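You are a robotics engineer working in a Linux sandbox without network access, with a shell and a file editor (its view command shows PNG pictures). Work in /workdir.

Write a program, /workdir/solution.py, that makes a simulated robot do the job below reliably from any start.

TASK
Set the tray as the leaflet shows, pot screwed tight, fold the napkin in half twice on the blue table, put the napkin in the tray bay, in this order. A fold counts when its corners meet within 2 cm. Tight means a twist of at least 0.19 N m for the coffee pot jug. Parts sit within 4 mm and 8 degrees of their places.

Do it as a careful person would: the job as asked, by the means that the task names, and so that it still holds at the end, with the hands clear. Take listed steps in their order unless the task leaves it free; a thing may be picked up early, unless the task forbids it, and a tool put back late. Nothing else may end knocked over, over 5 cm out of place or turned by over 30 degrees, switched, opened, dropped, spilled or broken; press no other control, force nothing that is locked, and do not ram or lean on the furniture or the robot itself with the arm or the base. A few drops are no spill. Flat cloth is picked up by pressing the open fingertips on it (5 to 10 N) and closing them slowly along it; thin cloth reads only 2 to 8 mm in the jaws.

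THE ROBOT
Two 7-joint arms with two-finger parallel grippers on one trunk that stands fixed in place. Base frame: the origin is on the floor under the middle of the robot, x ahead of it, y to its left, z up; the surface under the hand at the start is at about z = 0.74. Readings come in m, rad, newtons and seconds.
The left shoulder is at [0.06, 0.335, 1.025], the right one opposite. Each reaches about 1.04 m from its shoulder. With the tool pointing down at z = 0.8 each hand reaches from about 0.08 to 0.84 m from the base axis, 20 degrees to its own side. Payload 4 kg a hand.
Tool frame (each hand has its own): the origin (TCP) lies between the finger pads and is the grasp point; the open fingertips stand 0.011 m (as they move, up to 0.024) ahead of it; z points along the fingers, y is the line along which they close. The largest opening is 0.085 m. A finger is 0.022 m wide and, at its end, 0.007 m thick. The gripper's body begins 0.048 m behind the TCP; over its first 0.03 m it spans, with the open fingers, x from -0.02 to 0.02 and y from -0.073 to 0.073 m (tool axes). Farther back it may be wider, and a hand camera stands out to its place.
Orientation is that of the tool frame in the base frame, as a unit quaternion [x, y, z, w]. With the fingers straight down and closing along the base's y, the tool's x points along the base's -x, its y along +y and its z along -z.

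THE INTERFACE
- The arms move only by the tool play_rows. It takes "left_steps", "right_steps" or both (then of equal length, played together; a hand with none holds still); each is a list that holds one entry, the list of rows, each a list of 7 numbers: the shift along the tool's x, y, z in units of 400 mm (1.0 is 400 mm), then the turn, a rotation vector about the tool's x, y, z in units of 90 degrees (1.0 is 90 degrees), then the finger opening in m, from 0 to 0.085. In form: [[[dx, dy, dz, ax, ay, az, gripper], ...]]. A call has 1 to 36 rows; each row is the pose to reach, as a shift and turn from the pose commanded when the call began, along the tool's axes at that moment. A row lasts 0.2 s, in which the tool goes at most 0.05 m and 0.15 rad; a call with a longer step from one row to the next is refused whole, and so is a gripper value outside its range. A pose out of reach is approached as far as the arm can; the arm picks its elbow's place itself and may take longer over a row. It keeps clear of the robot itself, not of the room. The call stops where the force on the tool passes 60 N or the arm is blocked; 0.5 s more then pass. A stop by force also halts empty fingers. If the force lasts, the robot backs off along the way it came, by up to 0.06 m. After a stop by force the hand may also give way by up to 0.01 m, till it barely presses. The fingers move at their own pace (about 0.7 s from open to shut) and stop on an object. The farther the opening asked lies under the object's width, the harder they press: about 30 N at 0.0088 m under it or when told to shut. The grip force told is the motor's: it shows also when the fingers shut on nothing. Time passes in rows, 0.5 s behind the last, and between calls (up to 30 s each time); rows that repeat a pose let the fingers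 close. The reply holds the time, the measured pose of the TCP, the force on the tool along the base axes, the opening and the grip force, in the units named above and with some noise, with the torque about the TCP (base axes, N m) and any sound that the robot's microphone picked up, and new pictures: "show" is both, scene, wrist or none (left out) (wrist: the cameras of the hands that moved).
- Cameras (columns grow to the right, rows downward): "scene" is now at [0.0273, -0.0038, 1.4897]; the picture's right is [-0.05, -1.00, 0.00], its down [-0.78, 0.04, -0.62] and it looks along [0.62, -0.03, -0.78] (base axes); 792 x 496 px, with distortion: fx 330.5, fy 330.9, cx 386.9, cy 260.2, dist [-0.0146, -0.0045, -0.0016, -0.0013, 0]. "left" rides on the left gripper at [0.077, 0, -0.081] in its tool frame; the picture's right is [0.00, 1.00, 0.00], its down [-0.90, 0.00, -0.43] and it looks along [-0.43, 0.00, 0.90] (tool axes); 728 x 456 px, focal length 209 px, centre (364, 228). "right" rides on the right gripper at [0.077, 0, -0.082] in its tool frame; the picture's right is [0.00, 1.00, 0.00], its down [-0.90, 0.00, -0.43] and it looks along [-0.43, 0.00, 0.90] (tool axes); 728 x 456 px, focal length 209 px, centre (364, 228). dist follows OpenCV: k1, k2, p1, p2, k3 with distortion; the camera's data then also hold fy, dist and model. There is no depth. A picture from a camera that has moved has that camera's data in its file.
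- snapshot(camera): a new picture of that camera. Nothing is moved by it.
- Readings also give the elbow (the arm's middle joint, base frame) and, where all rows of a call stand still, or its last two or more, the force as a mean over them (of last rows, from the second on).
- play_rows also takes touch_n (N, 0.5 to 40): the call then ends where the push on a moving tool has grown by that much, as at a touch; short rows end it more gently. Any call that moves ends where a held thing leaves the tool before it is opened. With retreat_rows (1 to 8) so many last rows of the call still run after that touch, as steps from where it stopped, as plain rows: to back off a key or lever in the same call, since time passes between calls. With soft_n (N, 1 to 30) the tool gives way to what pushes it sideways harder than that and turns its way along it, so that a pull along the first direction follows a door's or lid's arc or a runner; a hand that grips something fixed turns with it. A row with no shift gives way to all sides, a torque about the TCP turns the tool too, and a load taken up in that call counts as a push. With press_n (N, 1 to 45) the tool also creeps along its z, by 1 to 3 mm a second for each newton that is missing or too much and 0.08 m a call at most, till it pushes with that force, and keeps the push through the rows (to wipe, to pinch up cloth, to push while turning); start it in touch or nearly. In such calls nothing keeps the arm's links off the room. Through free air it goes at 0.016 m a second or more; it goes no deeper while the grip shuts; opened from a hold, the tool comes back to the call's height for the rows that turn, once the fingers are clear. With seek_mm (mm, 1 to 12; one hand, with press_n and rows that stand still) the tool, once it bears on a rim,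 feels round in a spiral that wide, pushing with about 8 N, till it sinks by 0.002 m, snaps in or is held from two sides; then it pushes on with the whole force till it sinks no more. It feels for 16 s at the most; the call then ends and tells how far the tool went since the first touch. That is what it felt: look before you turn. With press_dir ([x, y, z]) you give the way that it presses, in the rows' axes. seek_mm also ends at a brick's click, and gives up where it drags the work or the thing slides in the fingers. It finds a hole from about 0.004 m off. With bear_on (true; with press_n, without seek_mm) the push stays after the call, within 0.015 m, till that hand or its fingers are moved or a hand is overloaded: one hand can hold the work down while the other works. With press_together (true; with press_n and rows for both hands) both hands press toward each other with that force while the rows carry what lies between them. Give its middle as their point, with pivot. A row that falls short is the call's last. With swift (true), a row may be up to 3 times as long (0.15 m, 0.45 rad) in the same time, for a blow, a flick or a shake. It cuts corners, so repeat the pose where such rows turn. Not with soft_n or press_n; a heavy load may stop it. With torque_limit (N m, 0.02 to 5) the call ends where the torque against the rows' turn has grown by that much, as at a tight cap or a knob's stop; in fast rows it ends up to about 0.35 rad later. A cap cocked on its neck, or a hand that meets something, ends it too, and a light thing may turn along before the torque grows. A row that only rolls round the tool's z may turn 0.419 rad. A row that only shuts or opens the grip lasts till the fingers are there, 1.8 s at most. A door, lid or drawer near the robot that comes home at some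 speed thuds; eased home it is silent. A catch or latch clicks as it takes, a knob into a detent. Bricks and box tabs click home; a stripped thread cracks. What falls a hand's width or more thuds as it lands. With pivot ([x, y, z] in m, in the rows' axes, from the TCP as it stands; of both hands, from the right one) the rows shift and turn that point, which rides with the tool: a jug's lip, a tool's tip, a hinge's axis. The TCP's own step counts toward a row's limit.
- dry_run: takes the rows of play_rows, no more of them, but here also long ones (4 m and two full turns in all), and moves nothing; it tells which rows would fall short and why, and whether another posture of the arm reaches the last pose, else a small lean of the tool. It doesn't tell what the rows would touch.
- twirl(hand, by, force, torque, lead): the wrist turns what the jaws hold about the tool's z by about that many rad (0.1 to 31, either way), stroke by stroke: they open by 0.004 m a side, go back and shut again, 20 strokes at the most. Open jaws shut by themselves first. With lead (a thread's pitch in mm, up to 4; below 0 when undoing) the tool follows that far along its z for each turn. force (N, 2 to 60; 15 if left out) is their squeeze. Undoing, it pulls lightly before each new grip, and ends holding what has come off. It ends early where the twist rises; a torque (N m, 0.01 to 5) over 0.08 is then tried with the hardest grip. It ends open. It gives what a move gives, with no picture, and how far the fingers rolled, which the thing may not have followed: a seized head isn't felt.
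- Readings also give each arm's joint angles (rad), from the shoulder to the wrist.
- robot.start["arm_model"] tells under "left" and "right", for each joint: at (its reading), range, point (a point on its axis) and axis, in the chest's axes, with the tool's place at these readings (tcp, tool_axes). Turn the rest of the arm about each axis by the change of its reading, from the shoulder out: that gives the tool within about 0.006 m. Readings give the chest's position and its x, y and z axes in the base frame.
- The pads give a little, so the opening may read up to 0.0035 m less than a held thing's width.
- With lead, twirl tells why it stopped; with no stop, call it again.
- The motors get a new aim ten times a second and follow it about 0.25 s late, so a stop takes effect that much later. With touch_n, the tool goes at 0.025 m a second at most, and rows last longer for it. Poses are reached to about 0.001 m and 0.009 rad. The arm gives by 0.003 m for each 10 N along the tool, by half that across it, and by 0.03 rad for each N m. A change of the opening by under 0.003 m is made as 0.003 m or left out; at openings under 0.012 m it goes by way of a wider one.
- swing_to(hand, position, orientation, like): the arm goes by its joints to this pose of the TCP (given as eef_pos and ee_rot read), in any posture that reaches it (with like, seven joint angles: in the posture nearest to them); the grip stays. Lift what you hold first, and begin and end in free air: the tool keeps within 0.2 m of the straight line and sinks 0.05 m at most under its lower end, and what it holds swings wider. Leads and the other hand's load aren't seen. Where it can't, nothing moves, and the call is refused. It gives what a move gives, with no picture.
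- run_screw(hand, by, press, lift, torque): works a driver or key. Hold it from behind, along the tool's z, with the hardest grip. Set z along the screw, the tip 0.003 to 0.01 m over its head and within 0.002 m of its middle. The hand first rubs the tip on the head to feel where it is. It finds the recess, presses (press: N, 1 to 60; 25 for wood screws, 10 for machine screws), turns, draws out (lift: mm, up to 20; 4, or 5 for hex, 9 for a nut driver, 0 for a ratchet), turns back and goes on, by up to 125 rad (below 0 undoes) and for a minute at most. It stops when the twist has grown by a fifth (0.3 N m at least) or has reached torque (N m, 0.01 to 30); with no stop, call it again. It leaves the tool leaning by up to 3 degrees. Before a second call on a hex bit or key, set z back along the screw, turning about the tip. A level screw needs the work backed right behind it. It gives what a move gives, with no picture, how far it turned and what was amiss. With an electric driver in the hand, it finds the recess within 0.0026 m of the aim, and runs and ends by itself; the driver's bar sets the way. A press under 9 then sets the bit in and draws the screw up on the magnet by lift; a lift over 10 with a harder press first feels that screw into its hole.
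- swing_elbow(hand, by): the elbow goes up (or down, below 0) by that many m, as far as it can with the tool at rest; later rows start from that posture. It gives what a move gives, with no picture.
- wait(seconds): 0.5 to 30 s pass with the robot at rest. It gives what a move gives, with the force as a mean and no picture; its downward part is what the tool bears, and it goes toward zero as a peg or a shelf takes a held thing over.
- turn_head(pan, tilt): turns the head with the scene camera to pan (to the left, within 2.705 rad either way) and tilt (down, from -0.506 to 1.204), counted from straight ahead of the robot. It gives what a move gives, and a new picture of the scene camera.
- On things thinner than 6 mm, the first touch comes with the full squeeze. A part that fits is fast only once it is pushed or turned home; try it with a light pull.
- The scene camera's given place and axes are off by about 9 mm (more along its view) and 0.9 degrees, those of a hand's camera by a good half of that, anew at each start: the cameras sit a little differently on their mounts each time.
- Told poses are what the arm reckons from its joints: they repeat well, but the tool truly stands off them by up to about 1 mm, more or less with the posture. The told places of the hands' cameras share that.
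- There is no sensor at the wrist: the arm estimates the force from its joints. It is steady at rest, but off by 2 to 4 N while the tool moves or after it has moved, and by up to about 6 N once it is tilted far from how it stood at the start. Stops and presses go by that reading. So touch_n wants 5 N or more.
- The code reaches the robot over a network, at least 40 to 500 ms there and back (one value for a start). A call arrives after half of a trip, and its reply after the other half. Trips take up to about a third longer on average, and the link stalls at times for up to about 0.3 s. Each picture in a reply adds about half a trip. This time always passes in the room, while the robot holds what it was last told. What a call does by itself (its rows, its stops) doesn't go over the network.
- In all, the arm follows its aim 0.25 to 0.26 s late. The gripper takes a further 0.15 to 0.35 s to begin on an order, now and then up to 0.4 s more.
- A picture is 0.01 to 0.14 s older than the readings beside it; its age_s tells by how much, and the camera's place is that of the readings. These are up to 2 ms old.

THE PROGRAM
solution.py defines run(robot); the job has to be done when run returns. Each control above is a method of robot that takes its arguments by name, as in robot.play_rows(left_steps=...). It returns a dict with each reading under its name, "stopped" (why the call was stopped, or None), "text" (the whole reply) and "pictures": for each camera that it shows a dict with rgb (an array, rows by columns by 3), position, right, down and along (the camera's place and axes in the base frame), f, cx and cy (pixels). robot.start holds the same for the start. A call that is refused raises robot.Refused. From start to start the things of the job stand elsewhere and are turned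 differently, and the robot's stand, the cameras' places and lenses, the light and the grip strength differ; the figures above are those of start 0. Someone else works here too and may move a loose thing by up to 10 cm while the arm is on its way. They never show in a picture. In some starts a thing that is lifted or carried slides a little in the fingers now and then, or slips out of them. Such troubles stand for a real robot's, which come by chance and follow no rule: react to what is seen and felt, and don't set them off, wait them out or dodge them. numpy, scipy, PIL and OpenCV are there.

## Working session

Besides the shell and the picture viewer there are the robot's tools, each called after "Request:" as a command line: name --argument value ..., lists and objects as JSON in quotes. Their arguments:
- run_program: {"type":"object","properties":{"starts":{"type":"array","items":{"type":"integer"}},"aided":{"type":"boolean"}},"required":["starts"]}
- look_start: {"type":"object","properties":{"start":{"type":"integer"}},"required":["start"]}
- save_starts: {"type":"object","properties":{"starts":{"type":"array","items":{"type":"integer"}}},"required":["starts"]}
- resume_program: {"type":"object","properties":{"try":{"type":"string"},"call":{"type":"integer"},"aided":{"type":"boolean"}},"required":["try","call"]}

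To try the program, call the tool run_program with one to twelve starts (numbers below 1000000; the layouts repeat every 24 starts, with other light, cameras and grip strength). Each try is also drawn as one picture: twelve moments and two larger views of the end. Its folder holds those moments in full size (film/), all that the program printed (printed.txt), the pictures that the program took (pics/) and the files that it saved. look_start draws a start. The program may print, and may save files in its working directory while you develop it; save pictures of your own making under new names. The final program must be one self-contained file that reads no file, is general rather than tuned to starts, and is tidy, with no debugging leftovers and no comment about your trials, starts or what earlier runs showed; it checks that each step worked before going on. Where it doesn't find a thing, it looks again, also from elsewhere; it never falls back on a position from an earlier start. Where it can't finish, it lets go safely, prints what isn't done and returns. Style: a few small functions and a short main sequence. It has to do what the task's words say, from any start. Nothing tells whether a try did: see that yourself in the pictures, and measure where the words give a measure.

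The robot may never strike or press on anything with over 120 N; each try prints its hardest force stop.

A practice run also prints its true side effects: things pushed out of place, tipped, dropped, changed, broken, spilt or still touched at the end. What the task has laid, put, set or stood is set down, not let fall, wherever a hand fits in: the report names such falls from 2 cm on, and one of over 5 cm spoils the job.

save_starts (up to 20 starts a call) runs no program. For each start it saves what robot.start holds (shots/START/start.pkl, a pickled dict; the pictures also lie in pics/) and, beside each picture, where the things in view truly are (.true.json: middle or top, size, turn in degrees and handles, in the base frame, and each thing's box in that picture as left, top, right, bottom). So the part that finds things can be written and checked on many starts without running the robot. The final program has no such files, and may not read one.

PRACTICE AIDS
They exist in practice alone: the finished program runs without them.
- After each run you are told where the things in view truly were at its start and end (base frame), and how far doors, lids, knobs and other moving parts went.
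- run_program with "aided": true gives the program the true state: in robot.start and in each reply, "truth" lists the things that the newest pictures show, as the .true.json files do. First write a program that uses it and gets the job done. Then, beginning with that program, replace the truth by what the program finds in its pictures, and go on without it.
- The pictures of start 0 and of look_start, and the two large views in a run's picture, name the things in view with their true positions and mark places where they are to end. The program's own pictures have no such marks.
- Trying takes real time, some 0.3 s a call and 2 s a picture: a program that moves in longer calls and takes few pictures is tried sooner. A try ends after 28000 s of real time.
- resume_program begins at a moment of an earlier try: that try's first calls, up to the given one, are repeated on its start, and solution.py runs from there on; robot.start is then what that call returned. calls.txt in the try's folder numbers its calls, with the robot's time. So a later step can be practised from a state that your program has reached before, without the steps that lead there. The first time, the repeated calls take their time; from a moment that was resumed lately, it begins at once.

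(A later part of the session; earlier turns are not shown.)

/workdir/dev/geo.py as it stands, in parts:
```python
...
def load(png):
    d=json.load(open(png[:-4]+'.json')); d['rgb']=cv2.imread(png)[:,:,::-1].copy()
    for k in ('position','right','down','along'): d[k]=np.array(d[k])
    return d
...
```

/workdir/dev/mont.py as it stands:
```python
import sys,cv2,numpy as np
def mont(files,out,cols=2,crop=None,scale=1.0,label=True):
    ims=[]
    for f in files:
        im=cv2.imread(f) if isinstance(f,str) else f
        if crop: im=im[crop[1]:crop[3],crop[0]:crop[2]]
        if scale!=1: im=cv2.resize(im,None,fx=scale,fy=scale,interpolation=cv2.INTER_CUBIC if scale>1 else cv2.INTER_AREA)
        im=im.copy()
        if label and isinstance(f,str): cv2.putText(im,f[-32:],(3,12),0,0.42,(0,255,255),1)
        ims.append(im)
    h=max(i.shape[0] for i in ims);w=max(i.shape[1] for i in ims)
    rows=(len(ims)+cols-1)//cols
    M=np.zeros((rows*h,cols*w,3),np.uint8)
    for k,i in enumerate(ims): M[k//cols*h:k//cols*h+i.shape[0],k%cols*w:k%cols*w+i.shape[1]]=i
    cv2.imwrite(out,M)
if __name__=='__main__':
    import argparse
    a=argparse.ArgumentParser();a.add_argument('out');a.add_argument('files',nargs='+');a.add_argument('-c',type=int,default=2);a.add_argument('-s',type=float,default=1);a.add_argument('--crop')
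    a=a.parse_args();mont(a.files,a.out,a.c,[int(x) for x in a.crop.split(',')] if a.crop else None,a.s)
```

Request:
run_program --starts '[475,499,523,547,571,595,619,643,667,691]' --aided true

```text
start 475: the program ran to its end; ended at 68 s after 21 calls; force stops 0; side effects: cafe napkin is still touched; picture: runs/023_start475/film.png
truly, at the start (base frame, m): coffee pot boiler middle [0.836, -0.073, 0.772], turned -102.0 degrees; coffee funnel middle [0.496, -0.315, 0.779], turned -97.0 degrees; filter gasket middle [0.487, -0.384, 0.762], turned -97.0 degrees; coffee pot lid middle [0.714, -0.078, 0.757], turned -68.0 degrees; demitasse middle [0.477, -0.476, 0.762], turned 150.0 degrees; demitasse middle [0.616, -0.626, 0.762], turned 51.0 degrees; blue sugar bowl middle [0.471, -0.034, 0.758], turned -80.0 degrees; sugar bowl lid middle [0.579, -0.07, 0.755], turned -172.0 degrees; coffee pot jug middle [0.487, -0.141, 0.775], turned 89.0 degrees; napkin middle [0.606, 0.219, 0.74], its own corners [[0.447, 0.374, 0.741], [0.452, 0.071, 0.741], [0.755, 0.07, 0.741], [0.751, 0.372, 0.742]], 100% lying open; blue table top [0.765, -0.1, 0.74], turned -90.0 degrees; tray bay top [0.67, -0.432, 0.745], turned -90.0 degrees; funnel rest middle [0.491, -0.35, 0.759], turned -97.0 degrees; coffee tray middle [0.67, -0.35, 0.75], turned -90.0 degrees
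truly, at the end (base frame, m): coffee pot boiler middle [0.836, -0.073, 0.772], turned -102.0 degrees; coffee funnel middle [0.496, -0.315, 0.779], turned -97.0 degrees; filter gasket middle [0.487, -0.384, 0.762], turned -97.0 degrees; coffee pot lid middle [0.714, -0.078, 0.757], turned -68.0 degrees; demitasse middle [0.477, -0.476, 0.762], turned 150.0 degrees; demitasse middle [0.616, -0.626, 0.762], turned 51.0 degrees; blue sugar bowl middle [0.471, -0.034, 0.758], turned -80.0 degrees; sugar bowl lid middle [0.579, -0.07, 0.755], turned -172.0 degrees; coffee pot jug middle [0.487, -0.141, 0.775], turned 89.0 degrees; napkin middle [0.553, 0.196, 0.779], its own corners [[0.635, 0.27, 0.741], [0.648, 0.169, 0.741], [0.652, 0.174, 0.741], [0.628, 0.259, 0.742]], 33% lying open; blue table top [0.765, -0.1, 0.74], turned -90.0 degrees; tray bay top [0.67, -0.432, 0.745], turned -90.0 degrees
F1 w=[23 20] [-3 -3 2][7 -2 0] top=0.756
F2 d=0.02 w0=0.036 f=8.0 w=2.9 legs=[131 -129 -129 128] w=2.0 hz=[1 1 1 2] Sh=102

start 499: the program ran to its end; ended at 69 s after 21 calls; force stops 0; side effects: cafe napkin is still touched; picture: runs/023_start499/film.png
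truly, at the start (base frame, m): coffee pot boiler middle [0.836, -0.073, 0.772], turned -102.0 degrees; coffee funnel middle [0.496, -0.315, 0.779], turned -97.0 degrees; filter gasket middle [0.487, -0.384, 0.762], turned -97.0 degrees; coffee pot lid middle [0.714, -0.078, 0.757], turned -68.0 degrees; demitasse middle [0.477, -0.476, 0.762], turned 150.0 degrees; demitasse middle [0.616, -0.626, 0.762], turned 51.0 degrees; blue sugar bowl middle [0.471, -0.034, 0.758], turned -80.0 degrees; sugar bowl lid middle [0.579, -0.07, 0.755], turned -172.0 degrees; coffee pot jug middle [0.487, -0.141, 0.775], turned 89.0 degrees; napkin middle [0.606, 0.219, 0.74], its own corners [[0.447, 0.374, 0.741], [0.452, 0.071, 0.741], [0.755, 0.07, 0.741], [0.751, 0.372, 0.742]], 100% lying open; blue table top [0.765, -0.1, 0.74], turned -90.0 degrees; tray bay top [0.67, -0.432, 0.745], turned -90.0 degrees; funnel rest middle [0.491, -0.35, 0.759], turned -97.0 degrees; coffee tray middle [0.67, -0.35, 0.75], turned -90.0 degrees
truly, at the end (base frame, m): coffee pot boiler middle [0.836, -0.073, 0.772], turned -102.0 degrees; coffee pot lid middle [0.714, -0.078, 0.757], turned -68.0 degrees; demitasse middle [0.477, -0.476, 0.762], turned 150.0 degrees; blue sugar bowl middle [0.471, -0.034, 0.758], turned -80.0 degrees; sugar bowl lid middle [0.579, -0.07, 0.755], turned -172.0 degrees; coffee pot jug middle [0.487, -0.141, 0.775], turned 89.0 degrees; napkin middle [0.549, 0.214, 0.806], its own corners [[0.635, 0.235, 0.744], [0.623, 0.233, 0.744], [0.622, 0.229, 0.748], [0.631, 0.238, 0.755]], 15% lying open; blue table top [0.765, -0.1, 0.74], turned -90.0 degrees; tray bay top [0.67, -0.432, 0.745], turned -90.0 degrees
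F1 w=[28 21] [-1 -5 2][3 -4 0] top=0.755
F2 d=0.035 w0=0.042 f=5.0 w=3.8 legs=[135 -127 -128 113] w=3.8 hz=[4 4 8 16] Sh=15

start 523: the program ran to its end; ended at 65 s after 21 calls; force stops 0; side effects: cafe napkin is still touched; picture: runs/023_start523/film.png
truly, at the start (base frame, m): coffee pot boiler middle [0.836, -0.073, 0.772], turned -102.0 degrees; coffee funnel middle [0.496, -0.315, 0.779], turned -97.0 degrees; filter gasket middle [0.487, -0.384, 0.762], turned -97.0 degrees; coffee pot lid middle [0.714, -0.078, 0.757], turned -68.0 degrees; demitasse middle [0.477, -0.476, 0.762], turned 150.0 degrees; demitasse middle [0.616, -0.626, 0.762], turned 51.0 degrees; blue sugar bowl middle [0.471, -0.034, 0.758], turned -80.0 degrees; sugar bowl lid middle [0.579, -0.07, 0.755], turned -172.0 degrees; coffee pot jug middle [0.487, -0.141, 0.775], turned 89.0 degrees; napkin middle [0.606, 0.219, 0.74], its own corners [[0.447, 0.374, 0.741], [0.452, 0.071, 0.741], [0.755, 0.07, 0.741], [0.751, 0.372, 0.742]], 100% lying open; blue table top [0.765, -0.1, 0.74], turned -90.0 degrees; tray bay top [0.67, -0.432, 0.745], turned -90.0 degrees; funnel rest middle [0.491, -0.35, 0.759], turned -97.0 degrees; coffee tray middle [0.67, -0.35, 0.75], turned -90.0 degrees
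truly, at the end (base frame, m): coffee pot boiler middle [0.836, -0.073, 0.772], turned -102.0 degrees; coffee pot lid middle [0.714, -0.078, 0.757], turned -68.0 degrees; demitasse middle [0.477, -0.476, 0.762], turned 150.0 degrees; demitasse middle [0.616, -0.626, 0.762], turned 51.0 degrees; blue sugar bowl middle [0.471, -0.034, 0.758], turned -80.0 degrees; sugar bowl lid middle [0.579, -0.07, 0.755], turned -172.0 degrees; coffee pot jug middle [0.487, -0.141, 0.775], turned 89.0 degrees; napkin middle [0.539, 0.234, 0.831], its own corners [[0.58, 0.264, 0.741], [0.596, 0.227, 0.743], [0.614, 0.199, 0.782], [0.6, 0.251, 0.775]], 12% lying open; blue table top [0.765, -0.1, 0.74], turned -90.0 degrees; tray bay top [0.67, -0.432, 0.745], turned -90.0 degrees
F1 w=[20 20] [-1 -4 2][7 -4 0] top=0.755
F2 d=0.05 w0=0.036 f=8.0 w=4.0 legs=[143 -134 -135 130] w=1.6 hz=[1 2 42 34] Sh=83

start 547: the program ran to its end; ended at 74 s after 21 calls; force stops 0; side effects: cafe napkin is still touched; picture: runs/023_start547/film.png
truly, at the start (base frame, m): coffee pot boiler middle [0.836, -0.073, 0.772], turned -102.0 degrees; coffee funnel middle [0.496, -0.315, 0.779], turned -97.0 degrees; filter gasket middle [0.487, -0.384, 0.762], turned -97.0 degrees; coffee pot lid middle [0.714, -0.078, 0.757], turned -68.0 degrees; demitasse middle [0.477, -0.476, 0.762], turned 150.0 degrees; demitasse middle [0.617, -0.626, 0.762], turned 51.0 degrees; blue sugar bowl middle [0.471, -0.034, 0.758], turned -80.0 degrees; sugar bowl lid middle [0.579, -0.07, 0.755], turned -172.0 degrees; coffee pot jug middle [0.487, -0.141, 0.775], turned 89.0 degrees; napkin middle [0.606, 0.219, 0.74], its own corners [[0.447, 0.374, 0.741], [0.452, 0.072, 0.741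], [0.755, 0.07, 0.741], [0.751, 0.372, 0.742]], 100% lying open; blue table top [0.765, -0.1, 0.74], turned -90.0 degrees; tray bay top [0.67, -0.432, 0.745], turned -90.0 degrees; funnel rest middle [0.491, -0.35, 0.759], turned -97.0 degrees; coffee tray middle [0.67, -0.35, 0.75], turned -90.0 degrees
truly, at the end (base frame, m): coffee pot boiler middle [0.836, -0.073, 0.772], turned -102.0 degrees; coffee pot lid middle [0.714, -0.078, 0.757], turned -68.0 degrees; demitasse middle [0.477, -0.476, 0.762], turned 150.0 degrees; blue sugar bowl middle [0.471, -0.034, 0.758], turned -80.0 degrees; sugar bowl lid middle [0.579, -0.07, 0.755], turned -172.0 degrees; coffee pot jug middle [0.487, -0.141, 0.775], turned 89.0 degrees; napkin middle [0.544, 0.222, 0.802], its own corners [[0.592, 0.307, 0.741], [0.593, 0.118, 0.741], [0.614, 0.23, 0.756], [0.576, 0.26, 0.757]], 20% lying open; blue table top [0.765, -0.1, 0.74], turned -90.0 degrees; tray bay top [0.67, -0.432, 0.745], turned -90.0 degrees
F1 w=[21 23] [-2 -6 2][1 -5 0] top=0.756
F2 d=0.05 w0=0.036 f=8.0 w=2.7 legs=[144 -132 -136 127] w=2.1 hz=[1 1 16 17] Sh=189

start 571: the program ran to its end; ended at 61 s after 21 calls; force stops 0; side effects: cafe napkin is still touched; picture: runs/023_start571/film.png
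truly, at the start (base frame, m): coffee pot boiler middle [0.836, -0.073, 0.772], turned -102.0 degrees; coffee funnel middle [0.496, -0.315, 0.779], turned -97.0 degrees; filter gasket middle [0.487, -0.384, 0.762], turned -97.0 degrees; coffee pot lid middle [0.714, -0.078, 0.757], turned -68.0 degrees; demitasse middle [0.477, -0.476, 0.762], turned 150.0 degrees; demitasse middle [0.616, -0.626, 0.762], turned 51.0 degrees; blue sugar bowl middle [0.471, -0.034, 0.758], turned -80.0 degrees; sugar bowl lid middle [0.579, -0.07, 0.755], turned -172.0 degrees; coffee pot jug middle [0.487, -0.141, 0.775], turned 89.0 degrees; napkin middle [0.606, 0.219, 0.74], its own corners [[0.447, 0.374, 0.741], [0.452, 0.071, 0.741], [0.755, 0.07, 0.741], [0.751, 0.372, 0.742]], 100% lying open; blue table top [0.765, -0.1, 0.74], turned -90.0 degrees; tray bay top [0.67, -0.432, 0.745], turned -90.0 degrees; funnel rest middle [0.491, -0.35, 0.759], turned -97.0 degrees; coffee tray middle [0.67, -0.35, 0.75], turned -90.0 degrees
truly, at the end (base frame, m): coffee pot boiler middle [0.836, -0.073, 0.772], turned -102.0 degrees; filter gasket middle [0.487, -0.384, 0.762], turned -97.0 degrees; coffee pot lid middle [0.714, -0.078, 0.757], turned -68.0 degrees; demitasse middle [0.477, -0.476, 0.762], turned 150.0 degrees; demitasse middle [0.616, -0.626, 0.762], turned 51.0 degrees; blue sugar bowl middle [0.471, -0.034, 0.758], turned -80.0 degrees; sugar bowl lid middle [0.579, -0.07, 0.755], turned -172.0 degrees; coffee pot jug middle [0.487, -0.141, 0.775], turned 89.0 degrees; napkin middle [0.549, 0.187, 0.765], its own corners [[0.609, 0.328, 0.741], [0.62, 0.046, 0.741], [0.644, 0.177, 0.741], [0.626, 0.244, 0.741]], 43% lying open; blue table top [0.765, -0.1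, 0.74], turned -90.0 degrees; tray bay top [0.67, -0.432, 0.745], turned -90.0 degrees
F1 w=[24 29] [-2 -5 2][3 -4 0] top=0.756
F2 d=0.02 w0=0.042 f=5.0 w=2.9 legs=[148 -132 -128 127] w=1.9 hz=[1 1 1 1] Sh=282

start 595: the program ran to its end; ended at 88 s after 32 calls; force stops 0; side effects: none; picture: runs/023_start595/film.png
truly, at the start (base frame, m): coffee pot boiler middle [0.836, -0.073, 0.772], turned -102.0 degrees; coffee funnel middle [0.496, -0.315, 0.779], turned -97.0 degrees; filter gasket middle [0.487, -0.384, 0.762], turned -97.0 degrees; coffee pot lid middle [0.714, -0.078, 0.757], turned -68.0 degrees; demitasse middle [0.477, -0.476, 0.762], turned 150.0 degrees; demitasse middle [0.616, -0.626, 0.762], turned 51.0 degrees; blue sugar bowl middle [0.471, -0.034, 0.758], turned -80.0 degrees; sugar bowl lid middle [0.579, -0.07, 0.755], turned -172.0 degrees; coffee pot jug middle [0.487, -0.141, 0.775], turned 89.0 degrees; napkin middle [0.606, 0.219, 0.74], its own corners [[0.447, 0.374, 0.741], [0.452, 0.071, 0.741], [0.755, 0.07, 0.741], [0.751, 0.372, 0.742]], 100% lying open; blue table top [0.765, -0.1, 0.74], turned -90.0 degrees; tray bay top [0.67, -0.432, 0.745], turned -90.0 degrees; funnel rest middle [0.491, -0.35, 0.759], turned -97.0 degrees; coffee tray middle [0.67, -0.35, 0.75], turned -90.0 degrees
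truly, at the end (base frame, m): coffee pot boiler middle [0.836, -0.073, 0.772], turned -102.0 degrees; coffee pot lid middle [0.714, -0.078, 0.757], turned -68.0 degrees; demitasse middle [0.477, -0.476, 0.762], turned 150.0 degrees; blue sugar bowl middle [0.471, -0.034, 0.758], turned -80.0 degrees; sugar bowl lid middle [0.579, -0.07, 0.755], turned -172.0 degrees; coffee pot jug middle [0.487, -0.141, 0.775], turned 89.0 degrees; napkin middle [0.546, 0.114, 0.746], its own corners [[0.638, 0.175, 0.741], [0.624, 0.174, 0.741], [0.641, 0.158, 0.741], [0.585, 0.182, 0.746]], 27% lying open; blue table top [0.765, -0.1, 0.74], turned -90.0 degrees
F1 w=[19 19] [0 -3 2][9 -3 0] top=0.755
F2 d=0.05 w0=0.036 f=5.0 w=2.9 legs=[138 -124 -121 123] w=2.9 hz=[42 44 45 37] Sh=67 S=61 e[3 2 -15 10] n[16 2 19 -37] 0.775
F3 len=[237] w=0.0 S=61 w=0.0 hz=[1 1 1 6] Sh=61

start 619: the program ran to its end; ended at 71 s after 21 calls; force stops 0; side effects: cafe napkin is still touched; picture: runs/023_start619/film.png
truly, at the start (base frame, m): coffee pot boiler middle [0.836, -0.073, 0.772], turned -102.0 degrees; coffee funnel middle [0.496, -0.315, 0.779], turned -97.0 degrees; filter gasket middle [0.487, -0.384, 0.762], turned -97.0 degrees; coffee pot lid middle [0.714, -0.078, 0.757], turned -68.0 degrees; demitasse middle [0.477, -0.476, 0.762], turned 150.0 degrees; demitasse middle [0.616, -0.626, 0.762], turned 51.0 degrees; blue sugar bowl middle [0.471, -0.034, 0.758], turned -80.0 degrees; sugar bowl lid middle [0.579, -0.07, 0.755], turned -172.0 degrees; coffee pot jug middle [0.487, -0.141, 0.775], turned 89.0 degrees; napkin middle [0.606, 0.219, 0.74], its own corners [[0.447, 0.374, 0.741], [0.452, 0.071, 0.741], [0.755, 0.07, 0.741],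 [0.751, 0.372, 0.742]], 100% lying open; blue table top [0.765, -0.1, 0.74], turned -90.0 degrees; tray bay top [0.67, -0.432, 0.745], turned -90.0 degrees; funnel rest middle [0.491, -0.35, 0.759], turned -97.0 degrees; coffee tray middle [0.67, -0.35, 0.75], turned -90.0 degrees
truly, at the end (base frame, m): coffee pot boiler middle [0.836, -0.073, 0.772], turned -102.0 degrees; filter gasket middle [0.487, -0.384, 0.762], turned -97.0 degrees; coffee pot lid middle [0.714, -0.078, 0.757], turned -68.0 degrees; demitasse middle [0.477, -0.476, 0.762], turned 150.0 degrees; blue sugar bowl middle [0.471, -0.034, 0.758], turned -80.0 degrees; sugar bowl lid middle [0.579, -0.07, 0.755], turned -172.0 degrees; coffee pot jug middle [0.487, -0.141, 0.775], turned 89.0 degrees; napkin middle [0.538, 0.192, 0.784], its own corners [[0.612, 0.259, 0.741], [0.613, 0.13, 0.741], [0.619, 0.129, 0.741], [0.61, 0.242, 0.742]], 27% lying open; blue table top [0.765, -0.1, 0.74], turned -90.0 degrees; tray bay top [0.67, -0.432, 0.745], turned -90.0 degrees
F1 w=[25 25] [-2 -3 2][5 -3 0] top=0.756
F2 d=0.02 w0=0.042 f=5.0 w=3.1 legs=[129 -129 -128 119] w=2.0 hz=[1 1 1 2] Sh=130

start 643: the program ran to its end; ended at 61 s after 21 calls; force stops 0; side effects: cafe napkin is still touched; picture: runs/023_start643/film.png
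truly, at the start (base frame, m): coffee pot boiler middle [0.836, -0.073, 0.772], turned -102.0 degrees; coffee funnel middle [0.496, -0.315, 0.779], turned -97.0 degrees; filter gasket middle [0.487, -0.384, 0.762], turned -97.0 degrees; coffee pot lid middle [0.714, -0.078, 0.757], turned -68.0 degrees; demitasse middle [0.477, -0.476, 0.762], turned 150.0 degrees; demitasse middle [0.616, -0.626, 0.762], turned 51.0 degrees; blue sugar bowl middle [0.471, -0.034, 0.758], turned -80.0 degrees; sugar bowl lid middle [0.579, -0.07, 0.755], turned -172.0 degrees; coffee pot jug middle [0.487, -0.141, 0.775], turned 89.0 degrees; napkin middle [0.606, 0.219, 0.74], its own corners [[0.447, 0.374, 0.741], [0.452, 0.071, 0.741], [0.755, 0.07, 0.741], [0.751, 0.372, 0.742]], 100% lying open; blue table top [0.765, -0.1, 0.74], turned -90.0 degrees; tray bay top [0.67, -0.432, 0.745], turned -90.0 degrees; funnel rest middle [0.491, -0.35, 0.759], turned -97.0 degrees; coffee tray middle [0.67, -0.35, 0.75], turned -90.0 degrees
truly, at the end (base frame, m): coffee pot boiler middle [0.836, -0.073, 0.772], turned -102.0 degrees; coffee funnel middle [0.496, -0.315, 0.779], turned -97.0 degrees; filter gasket middle [0.487, -0.384, 0.762], turned -97.0 degrees; coffee pot lid middle [0.714, -0.078, 0.757], turned -68.0 degrees; demitasse middle [0.477, -0.476, 0.762], turned 150.0 degrees; demitasse middle [0.616, -0.626, 0.762], turned 51.0 degrees; blue sugar bowl middle [0.471, -0.034, 0.758], turned -80.0 degrees; sugar bowl lid middle [0.579, -0.07, 0.755], turned -172.0 degrees; coffee pot jug middle [0.487, -0.141, 0.775], turned 89.0 degrees; napkin middle [0.548, 0.186, 0.759], its own corners [[0.607, 0.329, 0.741], [0.614, 0.038, 0.741], [0.655, 0.156, 0.741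], [0.632, 0.275, 0.741]], 48% lying open; blue table top [0.765, -0.1, 0.74], turned -90.0 degrees; tray bay top [0.67, -0.432, 0.745], turned -90.0 degrees
F1 w=[33 43] [-1 -5 2][2 -5 0] top=0.756
F2 d=0.02 w0=0.036 f=5.0 w=2.3 legs=[146 -144 -127 129] w=2.0 hz=[1 1 1 1] Sh=291

start 667: the program ran to its end; ended at 69 s after 21 calls; force stops 0; side effects: cafe napkin is still touched; picture: runs/023_start667/film.png
truly, at the start (base frame, m): coffee pot boiler middle [0.836, -0.073, 0.772], turned -102.0 degrees; coffee funnel middle [0.496, -0.315, 0.779], turned -97.0 degrees; filter gasket middle [0.487, -0.384, 0.762], turned -97.0 degrees; coffee pot lid middle [0.714, -0.078, 0.757], turned -68.0 degrees; demitasse middle [0.477, -0.476, 0.762], turned 150.0 degrees; demitasse middle [0.616, -0.626, 0.762], turned 51.0 degrees; blue sugar bowl middle [0.471, -0.034, 0.758], turned -80.0 degrees; sugar bowl lid middle [0.579, -0.07, 0.755], turned -172.0 degrees; coffee pot jug middle [0.487, -0.141, 0.775], turned 89.0 degrees; napkin middle [0.606, 0.219, 0.74], its own corners [[0.447, 0.374, 0.741], [0.452, 0.071, 0.741], [0.755, 0.07, 0.741], [0.751, 0.372, 0.742]], 100% lying open; blue table top [0.765, -0.1, 0.74], turned -90.0 degrees; tray bay top [0.67, -0.432, 0.745], turned -90.0 degrees; funnel rest middle [0.491, -0.35, 0.759], turned -97.0 degrees; coffee tray middle [0.67, -0.35, 0.75], turned -90.0 degrees
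truly, at the end (base frame, m): coffee pot boiler middle [0.836, -0.073, 0.772], turned -102.0 degrees; coffee funnel middle [0.496, -0.315, 0.779], turned -97.0 degrees; filter gasket middle [0.487, -0.384, 0.762], turned -97.0 degrees; coffee pot lid middle [0.714, -0.078, 0.757], turned -68.0 degrees; demitasse middle [0.477, -0.476, 0.762], turned 150.0 degrees; demitasse middle [0.616, -0.626, 0.762], turned 51.0 degrees; blue sugar bowl middle [0.471, -0.034, 0.758], turned -80.0 degrees; sugar bowl lid middle [0.579, -0.07, 0.755], turned -172.0 degrees; coffee pot jug middle [0.487, -0.141, 0.775], turned 89.0 degrees; napkin middle [0.548, 0.186, 0.765], its own corners [[0.614, 0.315, 0.741], [0.619, 0.052, 0.741], [0.647, 0.176, 0.741], [0.624, 0.248, 0.741]], 43% lying open; blue table top [0.765, -0.1, 0.74], turned -90.0 degrees; tray bay top [0.67, -0.432, 0.745], turned -90.0 degrees
F1 w=[24 24] [-2 -3 2][8 -2 0] top=0.755
F2 d=0.02 w0=0.042 f=8.0 w=2.4 legs=[134 -127 -127 128] w=1.5 hz=[1 1 1 1] Sh=263

start 691: the program ran to its end; ended at 89 s after 32 calls; force stops 0; side effects: none; picture: runs/023_start691/film.png
truly, at the start (base frame, m): coffee pot boiler middle [0.836, -0.073, 0.772], turned -102.0 degrees; coffee funnel middle [0.496, -0.315, 0.779], turned -97.0 degrees; filter gasket middle [0.487, -0.384, 0.762], turned -97.0 degrees; coffee pot lid middle [0.714, -0.078, 0.757], turned -68.0 degrees; demitasse middle [0.477, -0.476, 0.762], turned 150.0 degrees; demitasse middle [0.616, -0.626, 0.762], turned 51.0 degrees; blue sugar bowl middle [0.471, -0.034, 0.758], turned -80.0 degrees; sugar bowl lid middle [0.579, -0.07, 0.755], turned -172.0 degrees; coffee pot jug middle [0.487, -0.141, 0.775], turned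 89.0 degrees; napkin middle [0.606, 0.219, 0.74], its own corners [[0.447, 0.374, 0.741], [0.452, 0.071, 0.741], [0.755, 0.07, 0.741], [0.751, 0.372, 0.742]], 100% lying open; blue table top [0.765, -0.1, 0.74], turned -90.0 degrees; tray bay top [0.67, -0.432, 0.745], turned -90.0 degrees; funnel rest middle [0.491, -0.35, 0.759], turned -97.0 degrees; coffee tray middle [0.67, -0.35, 0.75], turned -90.0 degrees
truly, at the end (base frame, m): coffee pot boiler middle [0.836, -0.073, 0.772], turned -102.0 degrees; coffee funnel middle [0.496, -0.315, 0.779], turned -97.0 degrees; coffee pot lid middle [0.714, -0.078, 0.757], turned -68.0 degrees; demitasse middle [0.616, -0.626, 0.762], turned 51.0 degrees; blue sugar bowl middle [0.471, -0.034, 0.758], turned -80.0 degrees; sugar bowl lid middle [0.579, -0.07, 0.755], turned -172.0 degrees; coffee pot jug middle [0.487, -0.141, 0.775], turned 89.0 degrees; napkin middle [0.546, 0.109, 0.747], its own corners [[0.632, 0.161, 0.741], [0.608, 0.15, 0.741], [0.625, 0.127, 0.741], [0.594, 0.173, 0.761]], 26% lying open; blue table top [0.765, -0.1, 0.74], turned -90.0 degrees
F1 w=[24 29] [-1 -5 2][1 -5 0] top=0.756
F2 d=0.05 w0=0.042 f=5.0 w=3.2 legs=[133 -127 -131 125] w=3.2 hz=[28 29 34 33] Sh=61 S=59 e[8 -3 -26 21] n[17 -7 10 -20] 0.774
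F3 len=[229] w=0.0 S=59 w=0.0 hz=[1 1 1 21] Sh=59
```

```bash
cd /workdir; ls runs/023_start475/pics | tr '\n' ' '; python dev/mont.py v/m.png $(for s in 475 499 523 547 571 595 619 691; do ls runs/023_start$s/pics/021_left.png; done) -c 4 -s 1.0 --crop 160,0,560,300
```

```text
000_left.json 000_left.png 000_right.json 000_right.png 000_scene.json 000_scene.png 004_scene.json 004_scene.png 012_scene.json 012_scene.png 013_scene.json 013_scene.png 018_left.json 018_left.png 024_scene.json 024_scene.png 025_scene.json 025_scene.png 026_left.json 026_left.png ls: cannot access 'runs/023_start475/pics/021_left.png': No such file or directory
ls: cannot access 'runs/023_start499/pics/021_left.png': No such file or directory
ls: cannot access 'runs/023_start523/pics/021_left.png': No such file or directory
ls: cannot access 'runs/023_start547/pics/021_left.png': No such file or directory
ls: cannot access 'runs/023_start571/pics/021_left.png': No such file or directory
ls: cannot access 'runs/023_start595/pics/021_left.png': No such file or directory
ls: cannot access 'runs/023_start619/pics/021_left.png': No such file or directory
ls: cannot access 'runs/023_start691/pics/021_left.png': No such file or directory
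usage: mont.py [-h] [-c C] [-s S] [--crop CROP] out files [files ...]
mont.py: error: the following arguments are required: files
```

View /workdir/v/m.png

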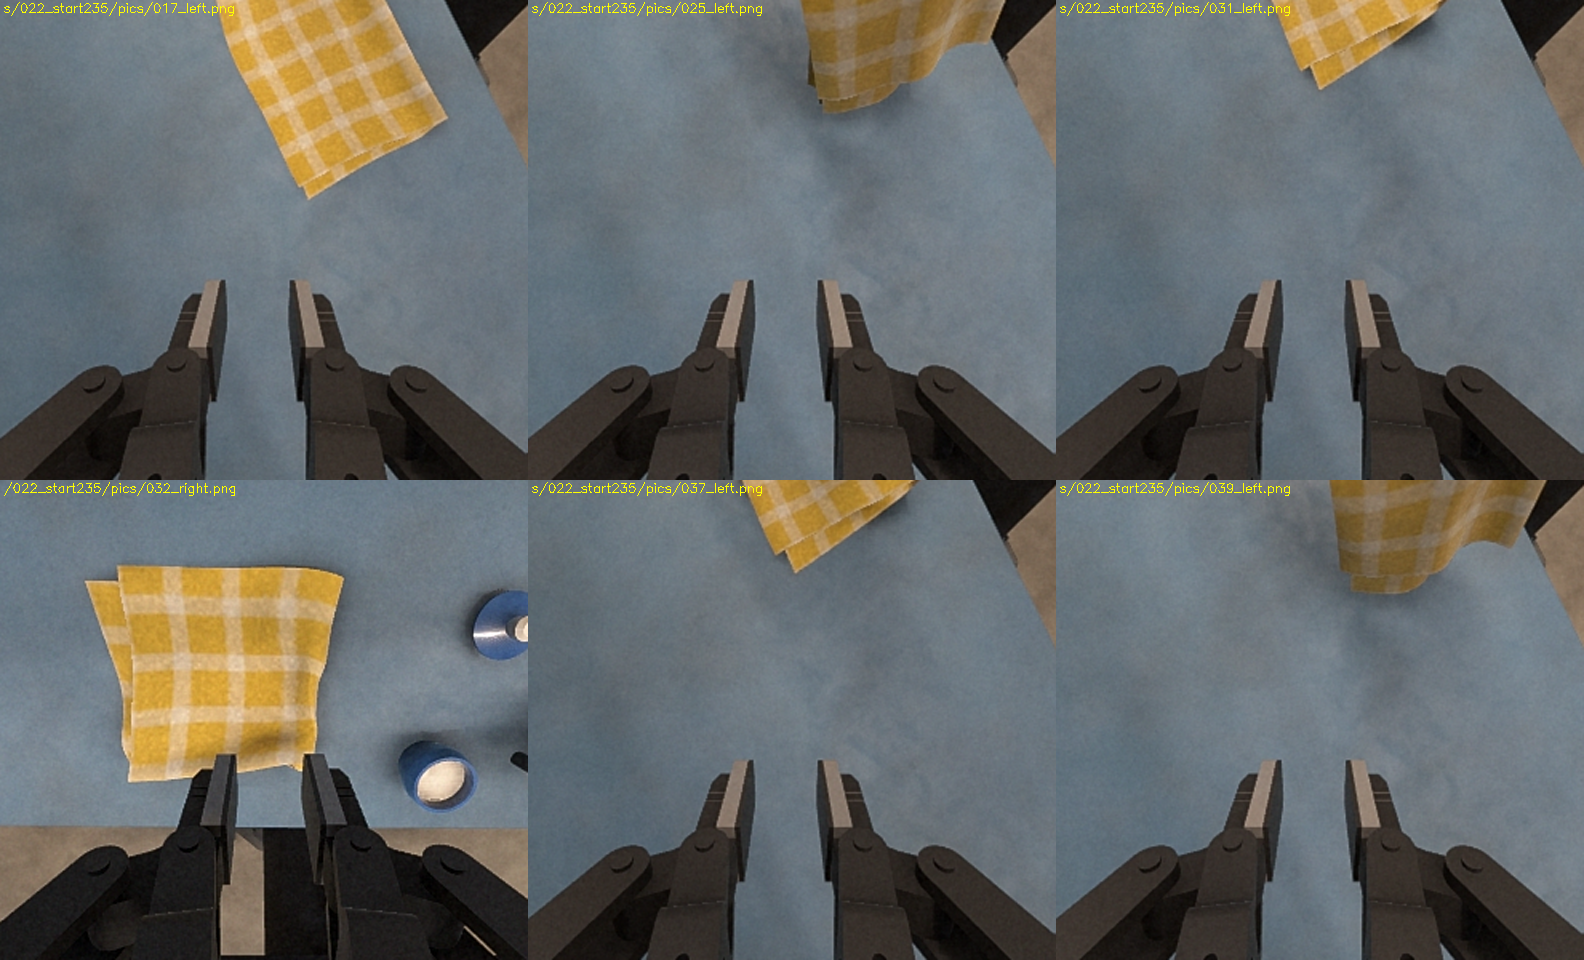

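```bash
cd /workdir; python dev/mont.py v/m.png $(for s in 475 499 523 547 571 595 619 691; do ls runs/023_start$s/pics/026_left.png; done) -c 4 -s 0.9 --crop 160,0,560,300; cat runs/023_start475/calls.txt | tail -8 | cut -c1-200
```

```text
14 48.3 s snapshot
15 51.7 s play_rows
16 53.0 s play_rows
17 54.5 s play_rows
18 55.3 s play_rows
19 64.0 s play_rows
20 67.1 s play_rows
21 67.4 s snapshotls: cannot access 'runs/023_start547/pics/026_left.png': No such file or directory
```

View /workdir/v/m.png

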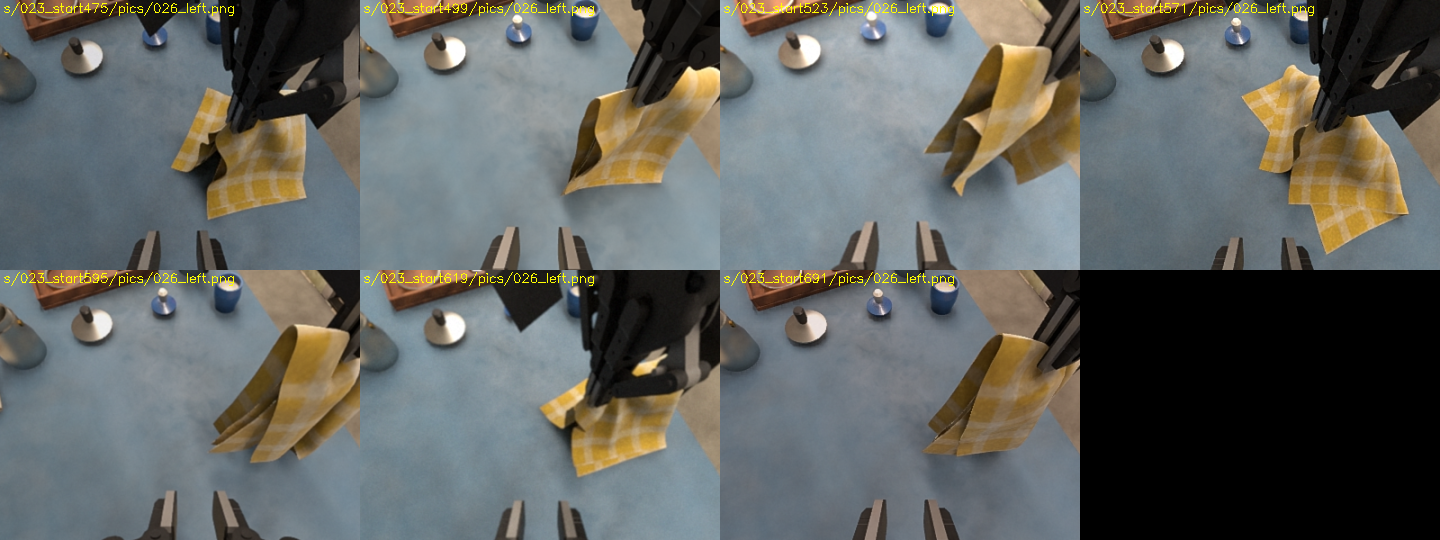

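```bash
cd /workdir
python - <<'EOF'
import json,glob
for s in range(24):
    T={}
    for c in ('scene','left','right'):
        for t in json.load(open(f'shots/{s}/pics/000_{c}.true.json')) if isinstance(json.load(open(f'shots/{s}/pics/000_{c}.true.json')),list) else json.load(open(f'shots/{s}/pics/000_{c}.true.json'))['things']:
            T.setdefault(t['name'],t)
    g=lambda n:(T[n].get('centre') or T[n].get('top'))[:2] if n in T else None
    parts=[(round(g(n)[1],2),round(g(n)[0],2),n.split()[-1]) for n in T if n not in('napkin','blue table','tray bay','coffee tray') and g(n)]
    print(s,'tray',g('coffee tray'),'nap',g('napkin'),round(T['napkin']['yaw']) if 'yaw' in T['napkin'] else '','rest',g('funnel rest'),T['funnel rest'].get('yaw'),sorted(parts)[-2:])
EOF
```

```text
0 tray [0.72, -0.25] nap [0.713, 0.273]  rest [0.53, -0.19] -90.0 [(0.07, 0.63, 'lid'), (0.09, 0.54, 'bowl')]
1 tray [0.67, -0.25] nap [0.599, 0.327]  rest [0.474, -0.195] -94.0 [(0.07, 0.59, 'lid'), (0.07, 0.79, 'boiler')]
2 tray [0.62, -0.2] nap [0.539, 0.376]  rest [0.41, -0.159] -89.0 [(0.12, 0.7, 'boiler'), (0.14, 0.52, 'lid')]
3 tray [0.72, -0.4] nap [0.678, 0.186]  rest [0.516, -0.423] -96.0 [(-0.09, 0.72, 'lid'), (-0.07, 0.55, 'bowl')]
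4 tray [0.62, -0.3] nap [0.547, 0.244]  rest [0.452, -0.316] -83.0 [(0.03, 0.4, 'bowl'), (0.04, 0.6, 'lid')]
5 tray [0.62, -0.35] nap [0.571, 0.205]  rest [0.427, -0.279] -86.0 [(-0.05, 0.85, 'bowl'), (-0.01, 0.55, 'lid')]
6 tray [0.67, -0.3] nap [0.624, 0.297]  rest [0.468, -0.232] -86.0 [(0.05, 0.45, 'bowl'), (0.07, 0.68, 'funnel')]
7 tray [0.67, -0.2] nap [0.647, 0.371]  rest [0.486, -0.151] -90.0 [(0.14, 0.44, 'bowl'), (0.15, 0.54, 'lid')]
8 tray [0.67, -0.2] nap [0.634, 0.382]  rest [0.482, -0.162] -99.0 [(0.12, 0.83, 'boiler'), (0.15, 0.48, 'bowl')]
9 tray [0.67, -0.2] nap [0.669, 0.37]  rest [0.476, -0.144] -86.0 [(0.08, 0.83, 'boiler'), (0.13, 0.56, 'bowl')]
10 tray [0.67, -0.35] nap [0.696, 0.169]  rest [0.485, -0.303] -85.0 [(-0.05, 0.7, 'lid'), (-0.03, 0.48, 'bowl')]
11 tray [0.67, -0.3] nap [0.677, 0.253]  rest [0.501, -0.24] -99.0 [(0.04, 0.57, 'lid'), (0.11, 0.47, 'funnel')]
12 tray [0.72, -0.25] nap [0.651, 0.292]  rest [0.522, -0.198] -87.0 [(0.07, 0.53, 'bowl'), (0.07, 0.81, 'boiler')]
13 tray [0.72, -0.2] nap [0.732, 0.372]  rest [0.539, -0.136] -82.0 [(0.12, 0.65, 'lid'), (0.13, 0.55, 'bowl')]
14 tray [0.67, -0.25] nap [0.573, 0.311]  rest [0.478, -0.188] -87.0 [(0.08, 0.56, 'bowl'), (0.08, 0.69, 'lid')]
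15 tray [0.67, -0.25] nap [0.66, 0.341]  rest [0.501, -0.216] -89.0 [(0.08, 0.47, 'bowl'), (0.1, 0.55, 'lid')]
16 tray [0.62, -0.2] nap [0.556, 0.343]  rest [0.455, -0.132] -95.0 [(0.11, 0.84, 'boiler'), (0.13, 0.51, 'lid')]
17 tray [0.67, -0.3] nap [0.649, 0.276]  rest [0.471, -0.253] -74.0 [(0.02, 0.43, 'bowl'), (0.03, 0.54, 'lid')]
18 tray [0.72, -0.35] nap [0.686, 0.198]  rest [0.524, -0.284] -102.0 [(-0.08, 0.81, 'boiler'), (-0.02, 0.53, 'bowl')]
19 tray [0.67, -0.35] nap [0.606, 0.219]  rest [0.491, -0.35] -97.0 [(-0.07, 0.84, 'boiler'), (-0.03, 0.47, 'bowl')]
20 tray [0.67, -0.25] nap [0.672, 0.279]  rest [0.491, -0.192] -89.0 [(0.04, 0.75, 'boiler'), (0.09, 0.52, 'bowl')]
21 tray [0.67, -0.25] nap [0.604, 0.334]  rest [0.491, -0.212] -90.0 [(0.07, 0.49, 'bowl'), (0.07, 0.56, 'lid')]
22 tray [0.67, -0.2] nap [0.609, 0.391]  rest [0.483, -0.153] -85.0 [(0.1, 0.85, 'boiler'), (0.12, 0.48, 'bowl')]
23 tray [0.67, -0.25] nap [0.635, 0.305]  rest [0.498, -0.191] -83.0 [(0.04, 0.79, 'boiler'), (0.08, 0.48, 'bowl')]
```

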